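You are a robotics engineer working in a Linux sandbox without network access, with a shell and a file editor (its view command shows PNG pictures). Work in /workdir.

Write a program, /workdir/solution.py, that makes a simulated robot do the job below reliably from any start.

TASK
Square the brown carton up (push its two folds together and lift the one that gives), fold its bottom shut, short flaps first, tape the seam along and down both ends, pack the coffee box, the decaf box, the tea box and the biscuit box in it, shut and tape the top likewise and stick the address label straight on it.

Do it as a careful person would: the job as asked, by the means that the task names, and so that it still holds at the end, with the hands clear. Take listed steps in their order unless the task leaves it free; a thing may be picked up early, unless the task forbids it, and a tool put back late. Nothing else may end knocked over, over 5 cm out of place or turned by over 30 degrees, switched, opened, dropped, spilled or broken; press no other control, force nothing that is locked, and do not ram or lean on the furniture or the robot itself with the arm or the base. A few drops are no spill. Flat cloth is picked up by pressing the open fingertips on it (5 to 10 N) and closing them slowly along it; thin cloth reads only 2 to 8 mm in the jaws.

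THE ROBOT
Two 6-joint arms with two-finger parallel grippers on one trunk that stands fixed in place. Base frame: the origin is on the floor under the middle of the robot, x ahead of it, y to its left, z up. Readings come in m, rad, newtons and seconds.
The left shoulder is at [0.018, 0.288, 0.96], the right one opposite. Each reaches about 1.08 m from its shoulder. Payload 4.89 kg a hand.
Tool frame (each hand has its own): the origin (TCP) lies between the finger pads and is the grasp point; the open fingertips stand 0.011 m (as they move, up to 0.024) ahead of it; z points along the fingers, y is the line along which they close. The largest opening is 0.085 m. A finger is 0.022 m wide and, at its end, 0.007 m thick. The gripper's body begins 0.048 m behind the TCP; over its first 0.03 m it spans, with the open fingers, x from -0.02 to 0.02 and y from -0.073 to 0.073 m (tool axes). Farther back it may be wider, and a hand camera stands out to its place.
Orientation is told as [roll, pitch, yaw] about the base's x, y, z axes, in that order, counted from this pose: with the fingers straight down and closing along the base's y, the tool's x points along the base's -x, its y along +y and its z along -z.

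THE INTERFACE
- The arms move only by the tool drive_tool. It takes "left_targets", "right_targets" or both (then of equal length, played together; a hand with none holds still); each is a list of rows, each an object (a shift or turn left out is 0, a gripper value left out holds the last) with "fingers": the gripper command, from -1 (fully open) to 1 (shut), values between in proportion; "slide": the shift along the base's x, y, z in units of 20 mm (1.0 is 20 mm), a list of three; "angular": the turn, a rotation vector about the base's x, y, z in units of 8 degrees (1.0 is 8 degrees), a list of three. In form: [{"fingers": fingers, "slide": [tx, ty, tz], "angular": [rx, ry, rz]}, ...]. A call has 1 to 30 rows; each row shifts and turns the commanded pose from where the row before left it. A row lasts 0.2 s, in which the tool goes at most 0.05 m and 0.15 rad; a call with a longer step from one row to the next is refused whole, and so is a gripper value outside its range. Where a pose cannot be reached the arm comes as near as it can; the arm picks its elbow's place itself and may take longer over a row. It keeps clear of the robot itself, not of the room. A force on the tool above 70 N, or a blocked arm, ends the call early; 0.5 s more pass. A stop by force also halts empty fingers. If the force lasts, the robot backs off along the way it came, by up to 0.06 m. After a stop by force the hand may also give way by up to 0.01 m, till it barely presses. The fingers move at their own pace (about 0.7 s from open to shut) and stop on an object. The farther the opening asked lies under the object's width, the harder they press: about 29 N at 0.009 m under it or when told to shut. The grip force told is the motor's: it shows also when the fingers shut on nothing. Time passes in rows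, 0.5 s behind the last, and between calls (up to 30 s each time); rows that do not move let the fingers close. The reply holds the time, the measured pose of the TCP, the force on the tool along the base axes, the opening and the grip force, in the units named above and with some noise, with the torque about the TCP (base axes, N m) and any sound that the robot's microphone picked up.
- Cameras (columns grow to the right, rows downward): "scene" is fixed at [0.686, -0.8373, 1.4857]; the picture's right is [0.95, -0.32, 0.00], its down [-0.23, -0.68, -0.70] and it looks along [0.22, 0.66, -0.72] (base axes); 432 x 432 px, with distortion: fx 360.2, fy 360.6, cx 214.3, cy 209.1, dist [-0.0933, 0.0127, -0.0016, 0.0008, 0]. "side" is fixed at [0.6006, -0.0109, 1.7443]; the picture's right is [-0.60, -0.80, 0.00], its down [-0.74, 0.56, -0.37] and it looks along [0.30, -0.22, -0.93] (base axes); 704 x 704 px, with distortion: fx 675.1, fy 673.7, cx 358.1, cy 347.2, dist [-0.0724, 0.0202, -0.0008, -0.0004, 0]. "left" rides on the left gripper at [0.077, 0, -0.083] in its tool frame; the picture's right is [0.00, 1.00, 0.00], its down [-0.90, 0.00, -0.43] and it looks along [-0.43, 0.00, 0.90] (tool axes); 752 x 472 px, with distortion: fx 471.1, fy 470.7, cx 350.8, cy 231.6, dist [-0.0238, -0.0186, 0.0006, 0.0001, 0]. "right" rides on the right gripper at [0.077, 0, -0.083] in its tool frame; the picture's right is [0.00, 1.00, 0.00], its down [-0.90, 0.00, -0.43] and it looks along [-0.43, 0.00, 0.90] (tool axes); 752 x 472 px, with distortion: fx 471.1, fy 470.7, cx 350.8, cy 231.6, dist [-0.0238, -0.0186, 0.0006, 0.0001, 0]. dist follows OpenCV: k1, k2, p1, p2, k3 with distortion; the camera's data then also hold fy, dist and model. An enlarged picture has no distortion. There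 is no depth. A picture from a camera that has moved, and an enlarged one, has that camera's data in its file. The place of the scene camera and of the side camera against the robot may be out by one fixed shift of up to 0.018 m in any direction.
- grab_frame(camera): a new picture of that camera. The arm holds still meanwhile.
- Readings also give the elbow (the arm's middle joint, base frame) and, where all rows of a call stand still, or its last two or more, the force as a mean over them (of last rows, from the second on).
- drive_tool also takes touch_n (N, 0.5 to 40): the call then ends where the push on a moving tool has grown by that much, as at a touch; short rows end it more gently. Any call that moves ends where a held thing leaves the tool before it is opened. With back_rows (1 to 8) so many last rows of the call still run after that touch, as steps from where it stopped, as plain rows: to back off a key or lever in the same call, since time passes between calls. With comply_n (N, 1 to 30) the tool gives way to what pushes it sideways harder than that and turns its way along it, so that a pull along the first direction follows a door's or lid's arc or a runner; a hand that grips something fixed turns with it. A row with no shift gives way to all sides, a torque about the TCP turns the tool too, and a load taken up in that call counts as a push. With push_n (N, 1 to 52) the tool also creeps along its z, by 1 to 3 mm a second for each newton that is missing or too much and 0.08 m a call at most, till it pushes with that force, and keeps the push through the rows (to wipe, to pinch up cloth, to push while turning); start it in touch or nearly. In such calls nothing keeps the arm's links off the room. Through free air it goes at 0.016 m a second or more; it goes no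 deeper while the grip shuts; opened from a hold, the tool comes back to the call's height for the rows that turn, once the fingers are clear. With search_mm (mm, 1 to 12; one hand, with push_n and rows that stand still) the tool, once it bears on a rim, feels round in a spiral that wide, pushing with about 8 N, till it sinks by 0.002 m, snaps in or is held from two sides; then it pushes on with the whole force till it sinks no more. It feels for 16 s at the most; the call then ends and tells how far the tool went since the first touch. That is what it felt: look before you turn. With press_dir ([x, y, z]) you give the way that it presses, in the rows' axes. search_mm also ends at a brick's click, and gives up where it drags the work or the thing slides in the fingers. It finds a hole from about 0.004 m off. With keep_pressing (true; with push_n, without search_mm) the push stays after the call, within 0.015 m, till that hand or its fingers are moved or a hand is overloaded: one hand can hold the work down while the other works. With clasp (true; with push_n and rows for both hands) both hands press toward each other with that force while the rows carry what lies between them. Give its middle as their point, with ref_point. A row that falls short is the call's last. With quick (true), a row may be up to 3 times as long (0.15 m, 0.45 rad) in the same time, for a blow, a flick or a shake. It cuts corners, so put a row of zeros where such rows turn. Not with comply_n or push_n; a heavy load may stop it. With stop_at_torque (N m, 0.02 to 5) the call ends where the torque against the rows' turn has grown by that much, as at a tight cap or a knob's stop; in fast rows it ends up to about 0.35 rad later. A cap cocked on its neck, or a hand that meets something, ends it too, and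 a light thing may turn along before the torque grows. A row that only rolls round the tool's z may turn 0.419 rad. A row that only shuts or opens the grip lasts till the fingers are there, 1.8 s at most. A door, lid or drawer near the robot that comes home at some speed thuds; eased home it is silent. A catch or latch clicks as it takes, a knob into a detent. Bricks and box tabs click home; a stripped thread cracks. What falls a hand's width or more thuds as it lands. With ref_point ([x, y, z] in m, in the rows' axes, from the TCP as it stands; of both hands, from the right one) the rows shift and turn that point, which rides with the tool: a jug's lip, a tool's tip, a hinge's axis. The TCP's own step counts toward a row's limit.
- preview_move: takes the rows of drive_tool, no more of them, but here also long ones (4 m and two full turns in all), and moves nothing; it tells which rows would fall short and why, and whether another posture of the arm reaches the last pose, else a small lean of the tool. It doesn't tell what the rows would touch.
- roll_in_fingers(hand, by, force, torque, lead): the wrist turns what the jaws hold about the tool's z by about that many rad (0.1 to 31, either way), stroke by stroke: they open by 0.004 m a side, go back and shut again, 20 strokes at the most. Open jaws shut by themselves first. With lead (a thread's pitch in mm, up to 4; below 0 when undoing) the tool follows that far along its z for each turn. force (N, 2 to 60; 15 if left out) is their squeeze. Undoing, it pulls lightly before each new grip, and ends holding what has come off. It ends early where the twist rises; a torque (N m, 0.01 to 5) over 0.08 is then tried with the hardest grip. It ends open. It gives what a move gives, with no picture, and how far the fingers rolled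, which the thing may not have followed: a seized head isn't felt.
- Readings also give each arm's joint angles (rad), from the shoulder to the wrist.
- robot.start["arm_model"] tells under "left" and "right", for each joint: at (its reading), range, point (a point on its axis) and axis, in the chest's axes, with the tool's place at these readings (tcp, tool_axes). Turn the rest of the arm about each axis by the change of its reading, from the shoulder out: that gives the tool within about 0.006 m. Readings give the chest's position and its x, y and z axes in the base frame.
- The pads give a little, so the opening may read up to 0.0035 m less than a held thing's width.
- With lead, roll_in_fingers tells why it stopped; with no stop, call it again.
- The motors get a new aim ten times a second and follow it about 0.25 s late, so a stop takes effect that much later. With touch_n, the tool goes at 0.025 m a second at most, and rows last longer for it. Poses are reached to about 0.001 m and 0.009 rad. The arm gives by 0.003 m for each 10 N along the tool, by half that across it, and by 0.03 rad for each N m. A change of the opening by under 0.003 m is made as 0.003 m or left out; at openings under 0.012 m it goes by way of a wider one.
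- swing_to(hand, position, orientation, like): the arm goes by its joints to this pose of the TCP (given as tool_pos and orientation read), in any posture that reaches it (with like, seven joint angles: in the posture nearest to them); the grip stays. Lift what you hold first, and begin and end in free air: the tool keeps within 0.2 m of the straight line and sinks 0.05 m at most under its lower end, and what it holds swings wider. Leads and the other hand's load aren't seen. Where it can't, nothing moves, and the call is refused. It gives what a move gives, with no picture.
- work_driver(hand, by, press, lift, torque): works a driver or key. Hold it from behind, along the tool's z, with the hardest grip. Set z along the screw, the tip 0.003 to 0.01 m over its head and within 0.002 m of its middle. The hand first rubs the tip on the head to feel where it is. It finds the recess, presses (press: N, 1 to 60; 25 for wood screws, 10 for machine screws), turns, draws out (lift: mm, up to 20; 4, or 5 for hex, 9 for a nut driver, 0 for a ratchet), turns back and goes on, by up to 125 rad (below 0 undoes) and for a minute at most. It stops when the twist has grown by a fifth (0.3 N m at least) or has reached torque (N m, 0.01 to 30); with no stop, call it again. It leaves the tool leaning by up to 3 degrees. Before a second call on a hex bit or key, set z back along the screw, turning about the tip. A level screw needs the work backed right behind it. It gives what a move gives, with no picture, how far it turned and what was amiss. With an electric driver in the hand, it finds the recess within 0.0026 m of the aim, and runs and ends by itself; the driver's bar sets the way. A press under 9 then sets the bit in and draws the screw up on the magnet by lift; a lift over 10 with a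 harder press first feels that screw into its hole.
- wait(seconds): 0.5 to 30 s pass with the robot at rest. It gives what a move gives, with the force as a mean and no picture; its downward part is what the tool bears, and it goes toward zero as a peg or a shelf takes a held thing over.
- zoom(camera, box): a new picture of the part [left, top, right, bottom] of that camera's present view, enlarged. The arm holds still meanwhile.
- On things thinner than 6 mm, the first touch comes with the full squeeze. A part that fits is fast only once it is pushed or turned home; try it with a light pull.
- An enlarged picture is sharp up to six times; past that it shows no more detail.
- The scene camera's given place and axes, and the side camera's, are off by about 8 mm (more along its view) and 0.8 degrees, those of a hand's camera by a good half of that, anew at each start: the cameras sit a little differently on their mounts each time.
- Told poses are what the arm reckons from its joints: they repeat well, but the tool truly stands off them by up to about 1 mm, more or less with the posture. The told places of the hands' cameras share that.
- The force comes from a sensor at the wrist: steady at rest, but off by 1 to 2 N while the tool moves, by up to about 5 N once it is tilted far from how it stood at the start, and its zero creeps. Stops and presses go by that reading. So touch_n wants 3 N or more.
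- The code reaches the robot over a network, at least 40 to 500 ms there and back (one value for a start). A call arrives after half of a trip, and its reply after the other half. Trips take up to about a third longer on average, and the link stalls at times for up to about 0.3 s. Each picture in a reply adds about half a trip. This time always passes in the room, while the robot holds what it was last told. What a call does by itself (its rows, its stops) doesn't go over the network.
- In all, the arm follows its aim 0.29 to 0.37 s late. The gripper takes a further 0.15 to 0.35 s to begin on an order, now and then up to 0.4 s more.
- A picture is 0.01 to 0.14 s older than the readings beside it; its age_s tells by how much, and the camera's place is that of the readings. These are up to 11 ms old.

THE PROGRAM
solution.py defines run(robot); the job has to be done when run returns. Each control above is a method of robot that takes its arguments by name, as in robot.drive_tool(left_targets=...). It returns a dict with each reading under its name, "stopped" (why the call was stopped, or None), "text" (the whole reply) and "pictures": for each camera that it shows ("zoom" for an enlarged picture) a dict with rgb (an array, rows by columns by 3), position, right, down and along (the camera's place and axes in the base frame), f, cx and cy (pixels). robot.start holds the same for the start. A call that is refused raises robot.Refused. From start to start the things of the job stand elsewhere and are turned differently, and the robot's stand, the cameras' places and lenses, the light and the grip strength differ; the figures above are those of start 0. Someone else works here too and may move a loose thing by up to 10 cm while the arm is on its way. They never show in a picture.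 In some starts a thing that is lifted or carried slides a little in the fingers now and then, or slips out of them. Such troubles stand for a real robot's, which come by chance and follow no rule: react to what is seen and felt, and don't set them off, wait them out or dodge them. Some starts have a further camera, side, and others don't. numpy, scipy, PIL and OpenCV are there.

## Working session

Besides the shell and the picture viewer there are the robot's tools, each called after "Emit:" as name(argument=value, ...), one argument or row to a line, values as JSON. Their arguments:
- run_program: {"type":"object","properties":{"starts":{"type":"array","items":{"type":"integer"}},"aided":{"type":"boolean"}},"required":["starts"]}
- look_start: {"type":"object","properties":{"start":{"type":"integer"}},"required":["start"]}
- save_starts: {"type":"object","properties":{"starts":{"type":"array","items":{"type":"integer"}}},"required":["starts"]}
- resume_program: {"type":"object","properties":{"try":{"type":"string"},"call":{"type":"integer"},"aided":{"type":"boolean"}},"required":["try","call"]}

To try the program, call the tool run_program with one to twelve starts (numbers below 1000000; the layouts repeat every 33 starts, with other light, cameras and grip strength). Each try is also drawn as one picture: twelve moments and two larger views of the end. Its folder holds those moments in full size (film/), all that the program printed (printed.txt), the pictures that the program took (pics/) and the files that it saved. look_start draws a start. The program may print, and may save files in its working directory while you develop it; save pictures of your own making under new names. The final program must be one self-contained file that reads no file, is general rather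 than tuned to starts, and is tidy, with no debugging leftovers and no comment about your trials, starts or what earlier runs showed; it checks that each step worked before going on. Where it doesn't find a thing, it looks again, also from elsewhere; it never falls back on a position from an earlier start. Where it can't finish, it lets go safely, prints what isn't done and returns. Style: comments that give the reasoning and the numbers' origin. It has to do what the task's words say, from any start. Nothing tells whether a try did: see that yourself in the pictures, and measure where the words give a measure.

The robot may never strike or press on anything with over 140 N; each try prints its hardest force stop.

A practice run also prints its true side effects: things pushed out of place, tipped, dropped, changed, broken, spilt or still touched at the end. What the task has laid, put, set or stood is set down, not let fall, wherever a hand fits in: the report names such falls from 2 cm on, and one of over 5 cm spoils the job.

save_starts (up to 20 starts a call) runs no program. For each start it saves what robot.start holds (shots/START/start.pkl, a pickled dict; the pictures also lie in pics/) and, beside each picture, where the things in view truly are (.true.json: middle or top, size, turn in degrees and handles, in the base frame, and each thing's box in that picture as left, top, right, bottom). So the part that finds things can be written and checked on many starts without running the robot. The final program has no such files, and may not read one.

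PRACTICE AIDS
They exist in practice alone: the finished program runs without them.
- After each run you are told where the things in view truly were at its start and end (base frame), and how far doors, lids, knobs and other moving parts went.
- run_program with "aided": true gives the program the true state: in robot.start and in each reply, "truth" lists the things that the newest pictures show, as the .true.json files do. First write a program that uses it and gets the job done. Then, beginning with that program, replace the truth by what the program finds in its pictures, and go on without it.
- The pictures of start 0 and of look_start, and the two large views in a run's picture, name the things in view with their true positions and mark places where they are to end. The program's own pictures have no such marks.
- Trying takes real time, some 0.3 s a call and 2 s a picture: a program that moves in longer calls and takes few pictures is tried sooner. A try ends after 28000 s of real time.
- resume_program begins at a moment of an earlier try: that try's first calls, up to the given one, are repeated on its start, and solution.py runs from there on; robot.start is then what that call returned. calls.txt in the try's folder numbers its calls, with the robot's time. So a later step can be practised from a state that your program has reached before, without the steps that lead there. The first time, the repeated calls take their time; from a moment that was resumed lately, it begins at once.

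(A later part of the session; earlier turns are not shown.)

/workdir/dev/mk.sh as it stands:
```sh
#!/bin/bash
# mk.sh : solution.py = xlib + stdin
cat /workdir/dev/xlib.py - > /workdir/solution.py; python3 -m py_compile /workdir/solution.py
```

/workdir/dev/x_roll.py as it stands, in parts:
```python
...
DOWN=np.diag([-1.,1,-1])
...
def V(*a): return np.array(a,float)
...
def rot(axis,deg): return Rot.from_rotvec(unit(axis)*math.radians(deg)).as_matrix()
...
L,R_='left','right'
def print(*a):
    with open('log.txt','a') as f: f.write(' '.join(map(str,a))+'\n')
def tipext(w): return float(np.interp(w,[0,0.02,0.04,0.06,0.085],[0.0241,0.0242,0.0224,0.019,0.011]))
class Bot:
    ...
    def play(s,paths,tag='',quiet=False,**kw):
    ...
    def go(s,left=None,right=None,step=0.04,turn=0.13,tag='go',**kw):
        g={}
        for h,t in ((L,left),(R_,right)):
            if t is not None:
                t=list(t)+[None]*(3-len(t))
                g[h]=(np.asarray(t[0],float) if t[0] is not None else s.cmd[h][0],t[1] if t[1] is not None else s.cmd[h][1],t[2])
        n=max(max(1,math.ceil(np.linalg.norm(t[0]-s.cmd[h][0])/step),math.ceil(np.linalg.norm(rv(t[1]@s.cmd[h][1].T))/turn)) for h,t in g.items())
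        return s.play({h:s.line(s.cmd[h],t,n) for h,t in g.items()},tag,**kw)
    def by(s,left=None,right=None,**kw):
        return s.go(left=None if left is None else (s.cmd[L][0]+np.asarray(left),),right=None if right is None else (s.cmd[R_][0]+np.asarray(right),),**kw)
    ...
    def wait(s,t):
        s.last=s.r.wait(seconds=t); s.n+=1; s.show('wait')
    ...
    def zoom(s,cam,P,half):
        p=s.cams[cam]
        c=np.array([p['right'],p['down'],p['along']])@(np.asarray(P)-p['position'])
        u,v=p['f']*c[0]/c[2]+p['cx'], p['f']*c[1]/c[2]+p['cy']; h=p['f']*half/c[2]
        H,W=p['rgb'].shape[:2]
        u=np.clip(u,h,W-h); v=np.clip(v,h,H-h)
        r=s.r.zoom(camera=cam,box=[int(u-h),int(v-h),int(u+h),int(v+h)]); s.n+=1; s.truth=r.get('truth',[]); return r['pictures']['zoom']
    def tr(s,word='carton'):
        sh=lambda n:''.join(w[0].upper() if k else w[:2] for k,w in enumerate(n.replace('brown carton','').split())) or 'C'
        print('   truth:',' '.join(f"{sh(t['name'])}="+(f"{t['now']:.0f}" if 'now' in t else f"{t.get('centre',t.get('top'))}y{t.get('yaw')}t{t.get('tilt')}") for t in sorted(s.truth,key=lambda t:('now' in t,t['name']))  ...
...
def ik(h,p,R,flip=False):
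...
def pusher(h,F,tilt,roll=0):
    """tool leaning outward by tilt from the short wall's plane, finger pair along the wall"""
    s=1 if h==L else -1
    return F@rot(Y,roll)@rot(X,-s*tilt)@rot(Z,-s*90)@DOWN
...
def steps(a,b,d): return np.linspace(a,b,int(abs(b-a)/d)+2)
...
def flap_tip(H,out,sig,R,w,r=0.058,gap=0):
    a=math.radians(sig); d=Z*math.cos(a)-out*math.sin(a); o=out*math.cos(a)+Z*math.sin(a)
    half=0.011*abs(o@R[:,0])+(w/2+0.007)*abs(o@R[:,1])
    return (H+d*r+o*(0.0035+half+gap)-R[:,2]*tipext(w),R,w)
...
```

```bash
cd /workdir && python3 dev/mont.py last 4 280 75-99 && W=185 dev/l 60 | sed 's/ in=[^ ]* [^ ]* [^ ]*//' 
```

```text
/workdir/runs/020_start10 9
/workdir/runs/020_start10/
[1] go t=86.2 | L p=[0.6393 0.0334 1.0408] e=[0 1 1] F=[ 0.7 -0.7 -0.5] w=0.04 | R p=[ 0.685  -0.2453  1.0407] e=[ 0 -1  0] F=[-0.1 -0.2 -1.4] w=0.04
[2] go t=87.9 | L p=[ 0.5842 -0.0848  1.057 ] e=[-1  0  0] F=[-0.2  0.4  0.1] w=0.0448 | R p=[ 0.7436 -0.1341  1.0577] e=[0 0 1] F=[-0.2 -0.6 -2.3] w=0.0448
[3] go t=89.0 | L p=[ 0.5843 -0.0843  0.9966] e=[-1  1  0] F=[-0.9  0.2  1. ] w=0.0448 | R p=[ 0.7436 -0.1345  0.9979] e=[ 0 -1  1] F=[ 0.  -0.3 -0.8] w=0.0448
   truth: C=[0.586, -0.115, 0.866]y-80.0t90 baBF=0 baTF=0 baW=93 frBF=0 frTF=1 leBF=73 leW=87 riBF=69 riW=87
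[5] fold15 t=91.6 | L p=[ 0.6137 -0.0791  0.9962] e=[-3  1  1] F=[-13.7   3.5   2. ] w=0.0468 | R p=[ 0.7147 -0.1417  0.9965] e=[ 3 -2  2] F=[12.6 -3.5 -2. ] w=0.0464
   truth: C=[0.587, -0.113, 0.866]y-85.0t90 baBF=8 baTF=0 baW=90 frBF=8 frTF=-0 leBF=69 leW=90 riBF=70 riW=90
[7] fold30 t=94.1 | L p=[ 0.6176 -0.0788  0.9945] e=[-12  -1   5] F=[-43.6   3.4  13.6] w=0.0508 | R p=[ 0.7094 -0.1459  0.9951] e=[11 -4  6] F=[41.9 -4.5 -0.8] w=0.0504
   truth: C=[0.587, -0.112, 0.866]y-87.0t90 baBF=8 baTF=1 baW=90 frBF=8 frTF=-0 leBF=69 leW=90 riBF=70 riW=90
[9] fold45 t=96.0 | L p=[ 0.6173 -0.0784  0.9935] e=[-23  -3  13] F=[-9.3  2.8  1.1] w=0.0524 | R p=[ 0.7101 -0.1507  0.9955] e=[23 -7 15] F=[ 9.  -4.   1.7] w=0.0432
     >> ['stops so far: 1, the hardest at 76 N', 'stopped in row 5 (left hand): the force on the tool passed its limit at 76 N (the readings are from after the ']
   truth: C=[0.586, -0.11, 0.866]y-90.0t90 baBF=8 baTF=0 baW=90 frBF=8 frTF=0 leBF=70 leW=90 riBF=70 riW=90
[11] fold70 t=97.3 | L p=[ 0.6189 -0.0768  0.994 ] e=[-33  -3  32] F=[-8.9  3.1  0.7] w=0.0516 | R p=[ 0.7102 -0.1536  0.9952] e=[35 -8 33] F=[10.1 -2.9  1.4] w=0.0468
     >> ['stops so far: 2, the hardest at 77 N', 'stopped in row 3 (left hand): the force on the tool passed its limit at 77 N (the readings are from after the ']
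   truth: C=[0.585, -0.11, 0.866]y-91.0t90 baBF=8 baTF=-0 baW=90 frBF=8 frTF=-0 leBF=70 leW=90 riBF=70 riW=90
[13] fold91 t=98.6 | L p=[ 0.6218 -0.0781  0.9928] e=[-34  -5  49] F=[-14.5   4.4   4.4] w=0.054 | R p=[ 0.7094 -0.1569  0.9939] e=[ 37 -11  50] F=[15.5 -4.8  4. ] w=0.0476
     >> ['stops so far: 3, the hardest at 84 N', 'stopped in row 3 (left hand): the force on the tool passed its limit at 84 N (the readings are from after the ']
   truth: C=[0.584, -0.109, 0.866]y-92.0t90 baBF=8 baTF=-1 baW=90 frBF=8 frTF=2 leBF=70 leW=90 riBF=70 riW=90
[15] go t=100.2 | R p=[ 0.72   -0.2522  1.0415] e=[-6  3 -2] F=[-0.6 -0.7 -1.3] w=0.0452
     >> ['stops so far: 3, the hardest at 84 N']
   truth: C=[0.603, -0.113, 0.866]y-108.0t90 baBF=1 baW=92 frBF=1 frTF=1 leBF=69 leTF=0 leW=88 riBF=69 riW=88
```

View /workdir/m.png

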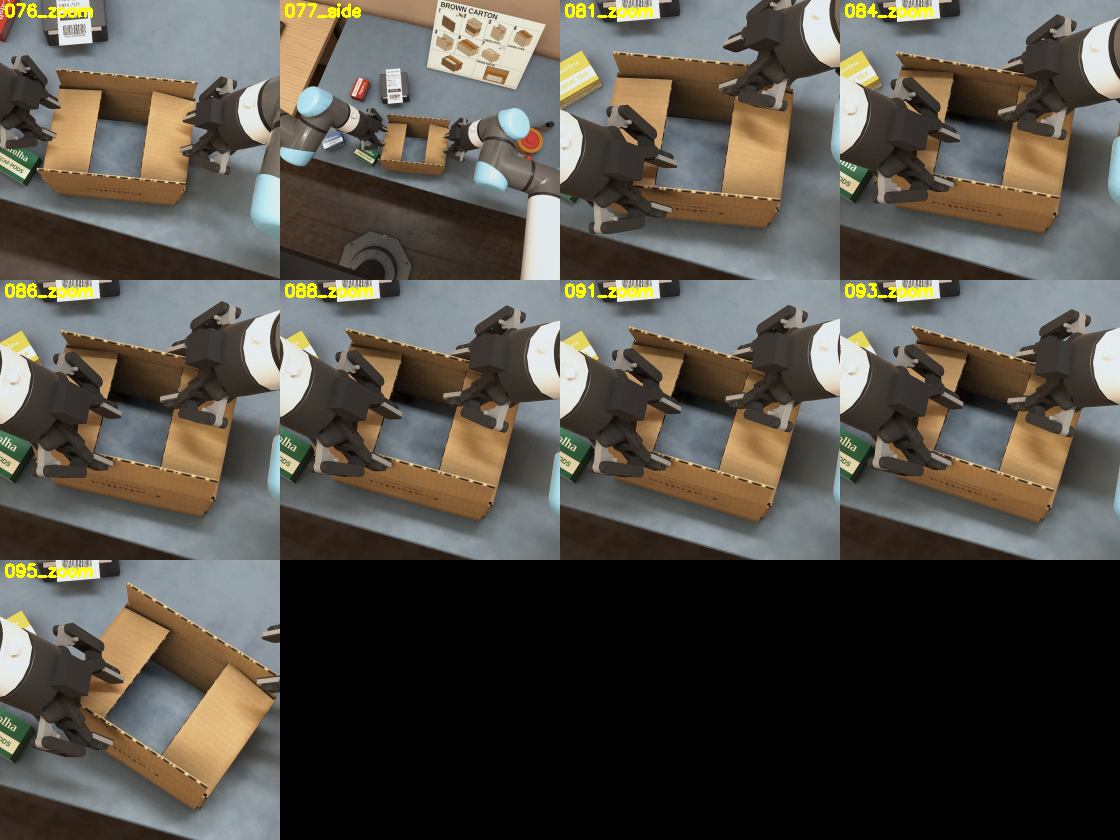

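```bash
cd /workdir
dev/mk.sh <<'E'
def run(robot):
    b=Bot(robot); b.cams={'side':robot.grab_frame(camera='side')['pictures']['side']}
    F=rot(Z,9.6); ex,ey=F[:,0],F[:,1]; S=V(0.664,-0.1095,0.866)
    def look(): b.zoom('side',S+V(0,0,0.06),0.17); b.tr()
    w=0.04
    def fold(sig,gap=0): return {h:flap_tip(S+s*ey*0.11+Z*0.047,s*ey,sig,pusher(h,F,np.interp(sig,[0,90],[30,18])),w,gap=gap) for h,s in ((L,1),(R_,-1))}
    for a0,a1 in ((30,130),(130,30)):
        ps=[fold(x) for x in steps(a0,a1,6)]
        b.play({h:[p[h] for p in ps] for h in (L,R_)},f'fold{a1}'); look(); b.wait(25); look()
    b.by(left=Z*0.05+ey*0.03,right=Z*0.05-ey*0.05)
    RB=F@rot(Z,-179.)@DOWN; print(ik(L,S+Z*0.1,RB)['q'])
    RB=F@DOWN
    RA=F@rot(Y,-60)@rot(Z,180)@DOWN; print(ik(R_,S+Z*0.1-ex*0.1,RA)['q'])
    RA=F@rot(Z,35)@rot(Y,-55)@rot(Z,90)@DOWN
    hold=lambda z: (S+ex*0.03+Z*(0.047+0.0035+z+0.011),RB,0.085)
    def near(sig,gap=0):
        a=math.radians(sig); d=Z*math.cos(a)+ex*math.sin(a); n=-ex*math.cos(a)+Z*math.sin(a)
        P=S-ex*0.075+Z*0.051+d*np.interp(sig,[0,90],[0.058,0.050])+n*(0.0035+gap+0.011*abs(n@RA[:,0])+0.0075*abs(n@RA[:,1]))
        return (P-RA[:,2]*0.024,RA,0)
    b.go(left=hold(0.11),right=near(0,0.07)); b.go(left=hold(0.04)); b.go(left=hold(-0.004),step=0.008); look()
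    for a0,a1 in ((-15,20),(20,50),(50,93)):
        b.play({R_:[near(x) for x in steps(a0,a1,5)]},f'near{a1}'); look()
    b.go(left=hold(0.11),step=0.02); look()
    w=0.045; RF=pusher(L,F,35)
    def far(sig,gap=0,up=0):
        a=math.radians(sig); d=Z*math.cos(a)-ex*math.sin(a); n=ex*math.cos(a)+Z*math.sin(a)
        P=S+ex*0.075+Z*(0.051+up)+d*np.interp(sig,[0,90],[0.056,0.050])+n*(0.0035+gap)+ey*0.035
        return (P-ex*w/2-RF@V(0.011,0,tipext(w)),RF,w)
    b.go(left=far(0,0.015,0.06)); b.go(left=far(0,0.015))
    for a0,a1 in ((-15,40),(40,93)):
        b.play({L:[far(x) for x in steps(a0,a1,5)]},f'far{a1}'); look()
    b.by(right=Z*0.03-ex*0.02,step=0.01); b.go(right=(V(0.6,-0.45,1.05),DOWN)); look()
E
```

```text
(no output)
```

Emit:
resume_program(
  try="019_start10",
  call=58,
  aided=true,
)

```text
start 10: the program ran to its end; ended at 181 s after 31 calls; force stops 0; side effects: parcel back bottom is still touched; picture: runs/021_start10/film.png
truly, at the start (base frame, m): brown carton middle [0.668, -0.135, 0.742], turned -81.0 degrees; coffee box middle [0.874, 0.213, 0.761], turned 178.0 degrees; brown carton inside top [0.623, -0.142, 0.818], turned -81.0 degrees; decaf box middle [0.603, 0.089, 0.761], turned -105.0 degrees; tea box middle [0.734, 0.113, 0.76], turned -42.0 degrees; biscuit box middle [0.618, 0.244, 0.759], turned -51.0 degrees; address label middle [0.91, 0.062, 0.815], turned -69.0 degrees; brown carton back wall middle [0.691, -0.284, 0.751], turned to 178.0 degrees (shut 90.0, open 0.0); brown carton right wall middle [0.696, -0.318, 0.744], turned to 2.0 degrees (shut 90.0, open 0.0); brown carton back bottom flap middle [0.603, -0.297, 0.751], turned to 0.0 degrees (shut 90.0, open 0.0); brown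 carton right bottom flap middle [0.612, -0.331, 0.744], turned to -0.0 degrees (shut 90.0, open 0.0); brown carton back top flap middle [0.778, -0.27, 0.751], turned to 0.0 degrees (shut 90.0, open 0.0); brown carton front bottom flap middle [0.58, -0.149, 0.742], turned to 0.0 degrees (shut 90.0, open 0.0); brown carton left wall middle [0.662, -0.101, 0.748], turned to 2.0 degrees (shut 90.0, open 0.0); brown carton front top flap middle [0.755, -0.122, 0.742], turned to 0.0 degrees (shut 90.0, open 0.0); brown carton left bottom flap middle [0.578, -0.114, 0.748], turned to 0.0 degrees (shut 90.0, open 0.0)
truly, at the end (base frame, m): brown carton middle [0.489, -0.161, 0.862], turned -59.0 degrees; coffee box middle [0.874, 0.213, 0.761], turned 178.0 degrees; brown carton inside top [0.549, -0.12, 0.912], turned -59.0 degrees; decaf box middle [0.599, 0.107, 0.761], turned -101.0 degrees; tea box middle [0.734, 0.113, 0.76], turned -42.0 degrees; biscuit box middle [0.618, 0.244, 0.759], turned -51.0 degrees; address label middle [0.91, 0.062, 0.815], turned -69.0 degrees; brown carton back bottom flap middle [0.612, -0.086, 0.963], turned to 1.4 degrees (shut 90.0, open 0.0); brown carton back wall middle [0.623, -0.087, 0.875], turned to 92.6 degrees (shut 90.0, open 0.0); brown carton right bottom flap middle [0.59, -0.185, 0.922], turned to 87.0 degrees (shut 90.0, open 0.0); brown carton left bottom flap middle [0.509, -0.059, 0.921], turned to 71.4 degrees (shut 90.0, open 0.0); brown carton back top flap middle [0.632, -0.089, 0.787], turned to 0.3 degrees (shut 90.0, open 0.0); brown carton right wall middle [0.613, -0.22, 0.877], turned to 87.4 degrees (shut 90.0, open 0.0); brown carton left wall middle [0.498, -0.028, 0.86], turned to 87.4 degrees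 (shut 90.0, open 0.0); brown carton front bottom flap middle [0.478, -0.16, 0.95], turned to -1.4 degrees (shut 90.0, open 0.0); brown carton right top flap middle [0.622, -0.221, 0.792], turned to 1.4 degrees (shut 90.0, open 0.0)
truly, parts that move: brown carton back wall turns from 90 (shut) to 0 (open) degrees: 178 at the start, 91.9 to 178 on the way, 92.6 at the end; brown carton right wall turns from 90 (shut) to 0 (open) degrees: 2 at the start, 2 to 88.1 on the way, 87.4 at the end; brown carton back bottom flap turns from 90 (shut) to 0 (open) degrees: 0 at the start, -0.4 to 8.8 on the way, 1.4 at the end; brown carton right bottom flap turns from 90 (shut) to 0 (open) degrees: -0 at the start, -0 to 129 on the way, 87 at the end; brown carton back top flap turns from 90 (shut) to 0 (open) degrees: 0 at the start, 0 to 0.3 on the way, 0.3 at the end; brown carton front bottom flap turns from 90 (shut) to 0 (open) degrees: 0 at the start, -1.6 to 0.1 on the way, -1.4 at the end; brown carton left wall turns from 90 (shut) to 0 (open) degrees: 2 at the start, 2 to 88.1 on the way, 87.4 at the end; brown carton front top flap turns from 90 (shut) to 0 (open) degrees: 0 at the start, 0 to 10.5 on the way, 10.5 at the end
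```

```bash
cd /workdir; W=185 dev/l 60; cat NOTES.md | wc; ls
```

```text
/workdir/runs/021_start10/
[1] fold130 t=89.4 | L p=[ 0.6533 -0.046   0.9085] e=[0 0 2] F=[ 0.2 -0.1  2.9] w=0.04 | R p=[ 0.6748 -0.1724  0.9083] e=[0 0 1] F=[-0.6  0.1  2.4] w=0.04
   truth: C=[0.586, -0.115, 0.866]y-80.0t90 in=[0.661, -0.102, 0.911]y-80.0tNone baBF=0 baW=93 frBF=-0 frTF=1 leBF=123 leTF=0 leW=87 riBF=129 riTF=-0 riW=87
[3] wait t=115.2 | L p=[ 0.6533 -0.046   0.9084] e=[0 0 2] F=[0.4 0.  3.3] w=0.04 | R p=[ 0.6749 -0.1723  0.9082] e=[0 1 1] F=[-0.1  0.1  2.6] w=0.04
   truth: C=[0.586, -0.115, 0.866]y-80.0t90 in=[0.661, -0.102, 0.911]y-80.0tNone baBF=0 baW=93 frBF=-0 frTF=1 leBF=123 leTF=0 leW=87 riBF=129 riTF=-0 riW=87
[5] fold30 t=119.7 | L p=[ 0.6472 -0.0115  0.9886] e=[0 0 0] F=[ 0.8 -0.6  0.5] w=0.04 | R p=[ 0.6814 -0.2076  0.9884] e=[1 0 0] F=[ 0.  -0.9 -1. ] w=0.04
   truth: C=[0.586, -0.116, 0.866]y-80.0t90 in=[0.661, -0.102, 0.911]y-80.0tNone baBF=0 baW=93 frBF=-0 frTF=1 leBF=72 leTF=0 leW=87 riBF=88 riTF=-0 riW=87
[7] wait t=145.4 | L p=[ 0.6472 -0.0116  0.9884] e=[0 0 0] F=[ 0.8 -0.3  0.6] w=0.04 | R p=[ 0.6813 -0.2076  0.9885] e=[1 0 0] F=[ 0.4 -0.7 -1.3] w=0.04
   truth: C=[0.586, -0.116, 0.866]y-80.0t90 in=[0.661, -0.102, 0.911]y-80.0tNone baBF=0 baW=93 frBF=-0 frTF=1 leBF=72 leTF=0 leW=87 riBF=88 riTF=-0 riW=87
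[9] go t=146.7 | L p=[0.6424 0.0183 1.0387] e=[0 0 1] F=[0.2 0.2 0. ] w=0.04 | R p=[ 0.689  -0.2569  1.0383] e=[0 0 0] F=[ 0.9 -0.7 -1.3] w=0.04
[ 0.5522  0.7935  0.9061  1.6996  1.5708 -2.4044]
[ 0.3682  0.3737  2.3311  3.7432  1.7442 -3.0403]
[10] go t=150.0 | L p=[ 0.693  -0.1035  1.0368] e=[-1  1 -1] F=[0.4 0.5 0. ] w=0.0852 | R p=[ 0.4936 -0.1503  0.9894] e=[ 0 -1  1] F=[-0.1  0.5  0. ] w=0.0
[11] go t=151.1 | L p=[ 0.6933 -0.1034  0.9676] e=[0 1 0] F=[ 0.4 -0.3  0.6] w=0.0852
[12] go t=153.0 | L p=[ 0.6948 -0.1027  0.9319] e=[1 2 8] F=[ 5.   0.6 15. ] w=0.0856
   truth: C=[0.54, -0.071, 0.85]y-83.0t66 in=[0.591, -0.064, 0.922]y-83.0tNone baBF=8 baTF=0 baW=92 frBF=-0 frTF=10 leBF=72 leW=88 riBF=84 riTF=1 riW=88
[14] near20 t=155.9 | R p=[ 0.5853 -0.1346  0.9877] e=[0 0 0] F=[-0.5 -0.6 -0.7] w=0.0
   truth: C=[0.54, -0.071, 0.85]y-83.0t66 in=[0.591, -0.064, 0.922]y-83.0tNone baBF=8 baTF=0 baW=92 frBF=-0 frTF=10 leBF=72 leW=88 riBF=84 riTF=2 riW=88
[16] near50 t=158.4 | R p=[ 0.6102 -0.1304  0.973 ] e=[0 0 0] F=[-0.4  0.  -0.7] w=0.0
   truth: C=[0.54, -0.071, 0.85]y-83.0t66 in=[0.591, -0.064, 0.922]y-83.0tNone baBF=8 baTF=0 baW=92 frBF=-0 frTF=10 leBF=72 leW=88 riBF=84 riTF=2 riW=88
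[18] near93 t=161.2 | R p=[ 0.6258 -0.1282  0.9391] e=[ 0 -1  1] F=[0.3 0.2 0.7] w=0.0
   truth: C=[0.539, -0.071, 0.85]y-82.0t66 in=[0.591, -0.064, 0.922]y-82.0tNone baBF=9 baTF=0 baW=92 frBF=-0 frTF=10 leBF=72 leW=88 riBF=115 riTF=2 riW=88
[20] go t=163.3 | L p=[ 0.693  -0.1038  1.0374] e=[-1  1  0] F=[0.6 0.1 0. ] w=0.0852
   truth: C=[0.558, -0.069, 0.859]y-83.0t71 in=[0.616, -0.061, 0.926]y-83.0tNone baBF=0 baTF=0 baW=93 frBF=-0 frTF=4 leBF=72 leW=87 riBF=107 riTF=1 riW=87
[22] go t=166.8 | L p=[ 0.727  -0.0596  1.0574] e=[-1  0  0] F=[-0.8 -0.2 -0.1] w=0.0452
[23] go t=167.9 | L p=[ 0.7266 -0.0593  0.9969] e=[-1  1  0] F=[-0.1  0.1  0.8] w=0.0452
[24] far40 t=171.2 | L p=[ 0.678  -0.0672  0.9854] e=[0 1 1] F=[2.2 0.9 3.1] w=0.0452
   truth: C=[0.525, -0.109, 0.855]y-64.0t71 in=[0.578, -0.084, 0.922]y-64.0tNone baBF=4 baTF=0 baW=93 frBF=-2 leBF=72 leW=87 riBF=109 riTF=1 riW=87
[26] far93 t=174.4 | L p=[ 0.6594 -0.0703  0.9421] e=[-1  1  0] F=[0.4 0.1 0.8] w=0.0452
   truth: C=[0.499, -0.166, 0.865]y-48.0t82 in=[0.551, -0.119, 0.919]y-48.0tNone baBF=2 baTF=0 baW=93 frBF=-2 leBF=72 leW=87 riBF=102 riTF=1 riW=87
[28] go t=176.1 | R p=[ 0.606  -0.1315  0.9685] e=[ 0 -1  0] F=[-0.2 -0.4 -0.6] w=0.0
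[29] go t=180.7 | R p=[ 0.6012 -0.4505  1.0502] e=[ 1 -1  0] F=[ 1.3  0.1 -0.3] w=0.0
   truth: C=[0.489, -0.161, 0.862]y-59.0t85 in=[0.549, -0.12, 0.912]y-59.0tNone baBF=1 baTF=0 baW=93 frBF=-1 leBF=71 leW=87 riBF=87 riTF=1 riW=87
     27     771    4525
NOTES.md
__pycache__
dev
m.png
m2.png
m_scene.png
m_side.png
m_top.png
pics
runs
shots
solution.py
start0
```

```bash
cd /workdir; cat dev/xlib.py; echo -------; tail -n +$(($(wc -l < dev/xlib.py)+1)) solution.py
```

```text
"""Exploration helpers (development only)."""
import numpy as np, cv2, math
from scipy.spatial.transform import Rotation as Rot
np.set_printoptions(precision=4,suppress=True,linewidth=160)
DOWN=np.diag([-1.,1,-1])
X,Y,Z=np.eye(3)
def V(*a): return np.array(a,float)
def unit(v): v=np.asarray(v,float); return v/np.linalg.norm(v)
def rot(axis,deg): return Rot.from_rotvec(unit(axis)*math.radians(deg)).as_matrix()
def frame(z,y):
    z=unit(z); y=unit(np.asarray(y,float)-z*np.dot(y,z)); return np.c_[np.cross(y,z),y,z]
def rv(R): return Rot.from_matrix(R).as_rotvec()
def rpy(R): return Rot.from_matrix(R@DOWN.T).as_euler('xyz')
def fing(w): return float(np.clip(1-2*w/0.085,-1,1))
L,R_='left','right'
def print(*a):
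    with open('log.txt','a') as f: f.write(' '.join(map(str,a))+'\n')
def tipext(w): return float(np.interp(w,[0,0.02,0.04,0.06,0.085],[0.0241,0.0242,0.0224,0.019,0.011]))
class Bot:
    def __init__(s,robot):
        s.r=robot; s.last=robot.start; s.cmd={}; s.n=0
        for h in (L,R_): s.sync(h)
    def pos(s,h): return np.array(s.last[h+'_tool_pos'])
    def ori(s,h): return Rot.from_euler('xyz',s.last[h+'_orientation']).as_matrix()@DOWN
    def force(s,h): return np.array(s.last[h+'_wrist_force'])
    def width(s,h): return s.last[h+'_gripper_width']
    def sync(s,h): s.cmd[h]=(s.pos(h),s.ori(h))
    def show(s,tag='',hands=(L,R_)):
        o=f"[{s.n}] {tag} t={s.last['t']}"
        for h in hands:
            o+=f" | {h[0].upper()} p={s.pos(h)} e={np.round((s.pos(h)-s.cmd[h][0])*1000).astype(int)} F={s.force(h)} w={s.width(h)}"
        print(o)
        extra=[l for l in s.last['text'].split('\n') if not l.startswith(('t:','left','right','chest'))]
        if extra: print('     >>',[e[:110] for e in extra])
    def rows(s,h,poses):
        p,R=s.cmd[h]; out=[]
        for e in poses:
            row={'slide':((e[0]-p)/0.02).tolist(),'angular':(np.degrees(rv(e[1]@R.T))/8).tolist()}
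            if len(e)>2 and e[2] is not None: row['fingers']=fing(e[2])
            out.append(row); p,R=e[0],e[1]
        return out
    def play(s,paths,tag='',quiet=False,**kw):
        n=max(len(v) for v in paths.values())
        paths={h:list(v)+[v[-1]]*(n-len(v)) for h,v in paths.items()}
        i=0
        while i<n:
            k=max(max(math.ceil(np.linalg.norm(v[i][0]-s.cmd[h][0])/0.045),math.ceil(np.linalg.norm(rv(v[i][1]@s.cmd[h][1].T))/0.14)) for h,v in paths.items())
            if k>1:
                paths={h:s.line(s.cmd[h],v[i],k)+v[i+1:] for h,v in paths.items()}; n+=k-1-i; i=0
            a={h+'_targets':s.rows(h,v[i:i+30]) for h,v in paths.items()}
            s.last=s.r.drive_tool(**a,**kw); s.n+=1
            for h,v in paths.items(): s.cmd[h]=tuple(v[i:i+30][-1][:2])
            st=s.last['stopped']
            if not quiet or st: s.show(tag,tuple(paths))
            far=any(np.linalg.norm(s.pos(h)-s.cmd[h][0])>0.03 for h in paths)
            if st or 'push_n' in kw or far:
                for h in paths: s.sync(h)
                if st and 'held thing' in s.last['text']:
                    import re
                    i+=max(1,int(re.search(r'row (\d+)',s.last['text']).group(1))-1); continue
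                if st: return st
            i+=30
    def line(s,a,b,n):
        w=rv(b[1]@a[1].T)
        return [(a[0]+(b[0]-a[0])*k/n,Rot.from_rotvec(w*k/n).as_matrix()@a[1],b[2] if len(b)>2 else None) for k in range(1,n+1)]
    def go(s,left=None,right=None,step=0.04,turn=0.13,tag='go',**kw):
        g={}
        for h,t in ((L,left),(R_,right)):
            if t is not None:
                t=list(t)+[None]*(3-len(t))
                g[h]=(np.asarray(t[0],float) if t[0] is not None else s.cmd[h][0],t[1] if t[1] is not None else s.cmd[h][1],t[2])
        n=max(max(1,math.ceil(np.linalg.norm(t[0]-s.cmd[h][0])/step),math.ceil(np.linalg.norm(rv(t[1]@s.cmd[h][1].T))/turn)) for h,t in g.items())
        return s.play({h:s.line(s.cmd[h],t,n) for h,t in g.items()},tag,**kw)
    def by(s,left=None,right=None,**kw):
        return s.go(left=None if left is None else (s.cmd[L][0]+np.asarray(left),),right=None if right is None else (s.cmd[R_][0]+np.asarray(right),),**kw)
    def grip(s,left=None,right=None):
        s.play({h:[(*s.cmd[h],w)] for h,w in ((L,left),(R_,right)) if w is not None},'grip')
    def wait(s,t):
        s.last=s.r.wait(seconds=t); s.n+=1; s.show('wait')
    def pic(s,cam):
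        r=s.r.grab_frame(camera=cam); s.n+=1; s.truth=r.get('truth',[]); return r['pictures'][cam]
    def zoom(s,cam,P,half):
        p=s.cams[cam]
        c=np.array([p['right'],p['down'],p['along']])@(np.asarray(P)-p['position'])
        u,v=p['f']*c[0]/c[2]+p['cx'], p['f']*c[1]/c[2]+p['cy']; h=p['f']*half/c[2]
        H,W=p['rgb'].shape[:2]
        u=np.clip(u,h,W-h); v=np.clip(v,h,H-h)
        r=s.r.zoom(camera=cam,box=[int(u-h),int(v-h),int(u+h),int(v+h)]); s.n+=1; s.truth=r.get('truth',[]); return r['pictures']['zoom']
    def tr(s,word='carton'):
        sh=lambda n:''.join(w[0].upper() if k else w[:2] for k,w in enumerate(n.replace('brown carton','').split())) or 'C'
        print('   truth:',' '.join(f"{sh(t['name'])}="+(f"{t['now']:.0f}" if 'now' in t else f"{t.get('centre',t.get('top'))}y{t.get('yaw')}t{t.get('tilt')}") for t in sorted(s.truth,key=lambda t:('now' in t,t['name'])) if word in t['name']))
def look_pose(cam_pos,target,right):
    """tool pose that puts the hand camera at cam_pos looking at target"""
    a=unit(np.asarray(target,float)-cam_pos); r=unit(np.asarray(right,float)-a*np.dot(right,a)); d=np.cross(a,r)
    C=np.c_[r,d,a]; Ct=np.c_[[0,1,0],[-0.9021,0,-0.4315],[-0.4315,0,0.9021]]
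    R=Rot.from_matrix(C@Ct.T).as_matrix()
    return np.asarray(cam_pos,float)-R@V(0.077,0,-0.083),R
A1,A2,D4,D5,D6=0.4254,0.3920,0.1340,0.1000,0.2420
QLO=V(-2.967,-1.658,0.035,-1.152,-2.967,-3.054); QHI=V(2.967,1.955,2.862,4.765,2.967,3.054)
def ik(h,p,R,flip=False):
    s=1 if h==R_ else -1
    z=R[:,2]; w=p-D6*z-V(0.06,-0.42*s,0.96); r=math.hypot(w[0],w[1])
    psi=math.atan2(w[1],w[0])-s*math.asin(min(1,D4/r))
    u=V(math.cos(psi),math.sin(psi),0); n=np.cross(Z,u)
    q5=math.acos(np.clip(s*z@n,-1,1))*(-1 if flip else 1)
    d=(z-s*n*math.cos(q5))/(math.sin(q5) or 1e-9)
    phi=math.atan2(-d@u,-d[2]); e=math.cos(phi)*u-math.sin(phi)*Z
    w1=w-D5*e; a,b=w1@u,w1[2]; D=math.hypot(a,b)
    q3=math.acos(np.clip((D*D-A1*A1-A2*A2)/(2*A1*A2),-1,1))
    q2=math.atan2(a,b)-math.atan2(A2*math.sin(q3),A1+A2*math.cos(q3))
    q4=(q2+q3-phi+1.337)%(2*math.pi)-1.337
    q6=s*math.atan2(-R[:,0]@np.cross(z,e),-R[:,0]@e)
    o=V(0.06,-0.42*s,0.96)
    el=o+A1*(math.sin(q2)*u+math.cos(q2)*Z)
    return dict(q=V(s*psi,q2,q3,q4,q5,q6),slack=A1+A2-D,wrist=w+o,w1=w1+o,w1out=w1+o-s*n*0.127,elbow=el+s*n*0.007,n=n*s)
def gun(C,al,tcp=V(0.0383,0,0.0035),d=Y):
    a=math.radians(al); gx=-Z*math.cos(a)+d*math.sin(a); gy=-Z*math.sin(a)-d*math.cos(a); gz=np.cross(gx,gy)
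    Gm=np.c_[gx,gy,gz]
    return (C+Gm@(tcp-V(0.241,-0.033,0)),np.c_[-gx,gy,-gz])
TZ=0.74
def pusher(h,F,tilt,roll=0):
    """tool leaning outward by tilt from the short wall's plane, finger pair along the wall"""
    s=1 if h==L else -1
    return F@rot(Y,roll)@rot(X,-s*tilt)@rot(Z,-s*90)@DOWN
def edge(P,R,w): return (P-R@V(-0.011,0,tipext(w)),R,w)
def bear(P,n,R,w):
    """pose whose fingertips bear on the plane through P with inward normal n, contact line at P"""
    return (P-R@V(0.011*np.clip(n@R[:,0]/0.15,-1,1),0,tipext(w)),R,w)
def steps(a,b,d): return np.linspace(a,b,int(abs(b-a)/d)+2)
def carton(b):
    t=[t for t in b.truth if t['name']=='brown carton'][0]
    return V(*t['centre']),t['yaw']

def flap_tip(H,out,sig,R,w,r=0.058,gap=0):
    a=math.radians(sig); d=Z*math.cos(a)-out*math.sin(a); o=out*math.cos(a)+Z*math.sin(a)
    half=0.011*abs(o@R[:,0])+(w/2+0.007)*abs(o@R[:,1])
    return (H+d*r+o*(0.0035+half+gap)-R[:,2]*tipext(w),R,w)
def now(b,name): return [t['now'] for t in b.truth if t['name'].endswith(name)][0]
-------
def run(robot):
    b=Bot(robot); b.cams={'side':robot.grab_frame(camera='side')['pictures']['side']}
    F=rot(Z,9.6); ex,ey=F[:,0],F[:,1]; S=V(0.664,-0.1095,0.866)
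    def look(): b.zoom('side',S+V(0,0,0.06),0.17); b.tr()
    w=0.04
    def fold(sig,gap=0): return {h:flap_tip(S+s*ey*0.11+Z*0.047,s*ey,sig,pusher(h,F,np.interp(sig,[0,90],[30,18])),w,gap=gap) for h,s in ((L,1),(R_,-1))}
    for a0,a1 in ((30,130),(130,30)):
        ps=[fold(x) for x in steps(a0,a1,6)]
        b.play({h:[p[h] for p in ps] for h in (L,R_)},f'fold{a1}'); look(); b.wait(25); look()
    b.by(left=Z*0.05+ey*0.03,right=Z*0.05-ey*0.05)
    RB=F@rot(Z,-179.)@DOWN; print(ik(L,S+Z*0.1,RB)['q'])
    RB=F@DOWN
    RA=F@rot(Y,-60)@rot(Z,180)@DOWN; print(ik(R_,S+Z*0.1-ex*0.1,RA)['q'])
    RA=F@rot(Z,35)@rot(Y,-55)@rot(Z,90)@DOWN
    hold=lambda z: (S+ex*0.03+Z*(0.047+0.0035+z+0.011),RB,0.085)
    def near(sig,gap=0):
        a=math.radians(sig); d=Z*math.cos(a)+ex*math.sin(a); n=-ex*math.cos(a)+Z*math.sin(a)
        P=S-ex*0.075+Z*0.051+d*np.interp(sig,[0,90],[0.058,0.050])+n*(0.0035+gap+0.011*abs(n@RA[:,0])+0.0075*abs(n@RA[:,1]))
        return (P-RA[:,2]*0.024,RA,0)
    b.go(left=hold(0.11),right=near(0,0.07)); b.go(left=hold(0.04)); b.go(left=hold(-0.004),step=0.008); look()
    for a0,a1 in ((-15,20),(20,50),(50,93)):
        b.play({R_:[near(x) for x in steps(a0,a1,5)]},f'near{a1}'); look()
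    b.go(left=hold(0.11),step=0.02); look()
    w=0.045; RF=pusher(L,F,35)
    def far(sig,gap=0,up=0):
        a=math.radians(sig); d=Z*math.cos(a)-ex*math.sin(a); n=ex*math.cos(a)+Z*math.sin(a)
        P=S+ex*0.075+Z*(0.051+up)+d*np.interp(sig,[0,90],[0.056,0.050])+n*(0.0035+gap)+ey*0.035
        return (P-ex*w/2-RF@V(0.011,0,tipext(w)),RF,w)
    b.go(left=far(0,0.015,0.06)); b.go(left=far(0,0.015))
    for a0,a1 in ((-15,40),(40,93)):
        b.play({L:[far(x) for x in steps(a0,a1,5)]},f'far{a1}'); look()
    b.by(right=Z*0.03-ex*0.02,step=0.01); b.go(right=(V(0.6,-0.45,1.05),DOWN)); look()
```

```bash
cd /workdir; ls runs/021_start10/pics | head -30; python3 dev/mont.py last 4 300 75-99
```

```text
077_zoom.json
077_zoom.png
078_side.json
078_side.png
080_zoom.json
080_zoom.png
083_zoom.json
083_zoom.png
085_zoom.json
085_zoom.png
088_zoom.json
088_zoom.png
093_zoom.json
093_zoom.png
096_zoom.json
096_zoom.png
098_zoom.json
098_zoom.png
101_zoom.json
101_zoom.png
103_zoom.json
103_zoom.png
108_zoom.json
108_zoom.png
110_zoom.json
110_zoom.png
114_zoom.json
114_zoom.png
/workdir/runs/021_start10 9
```

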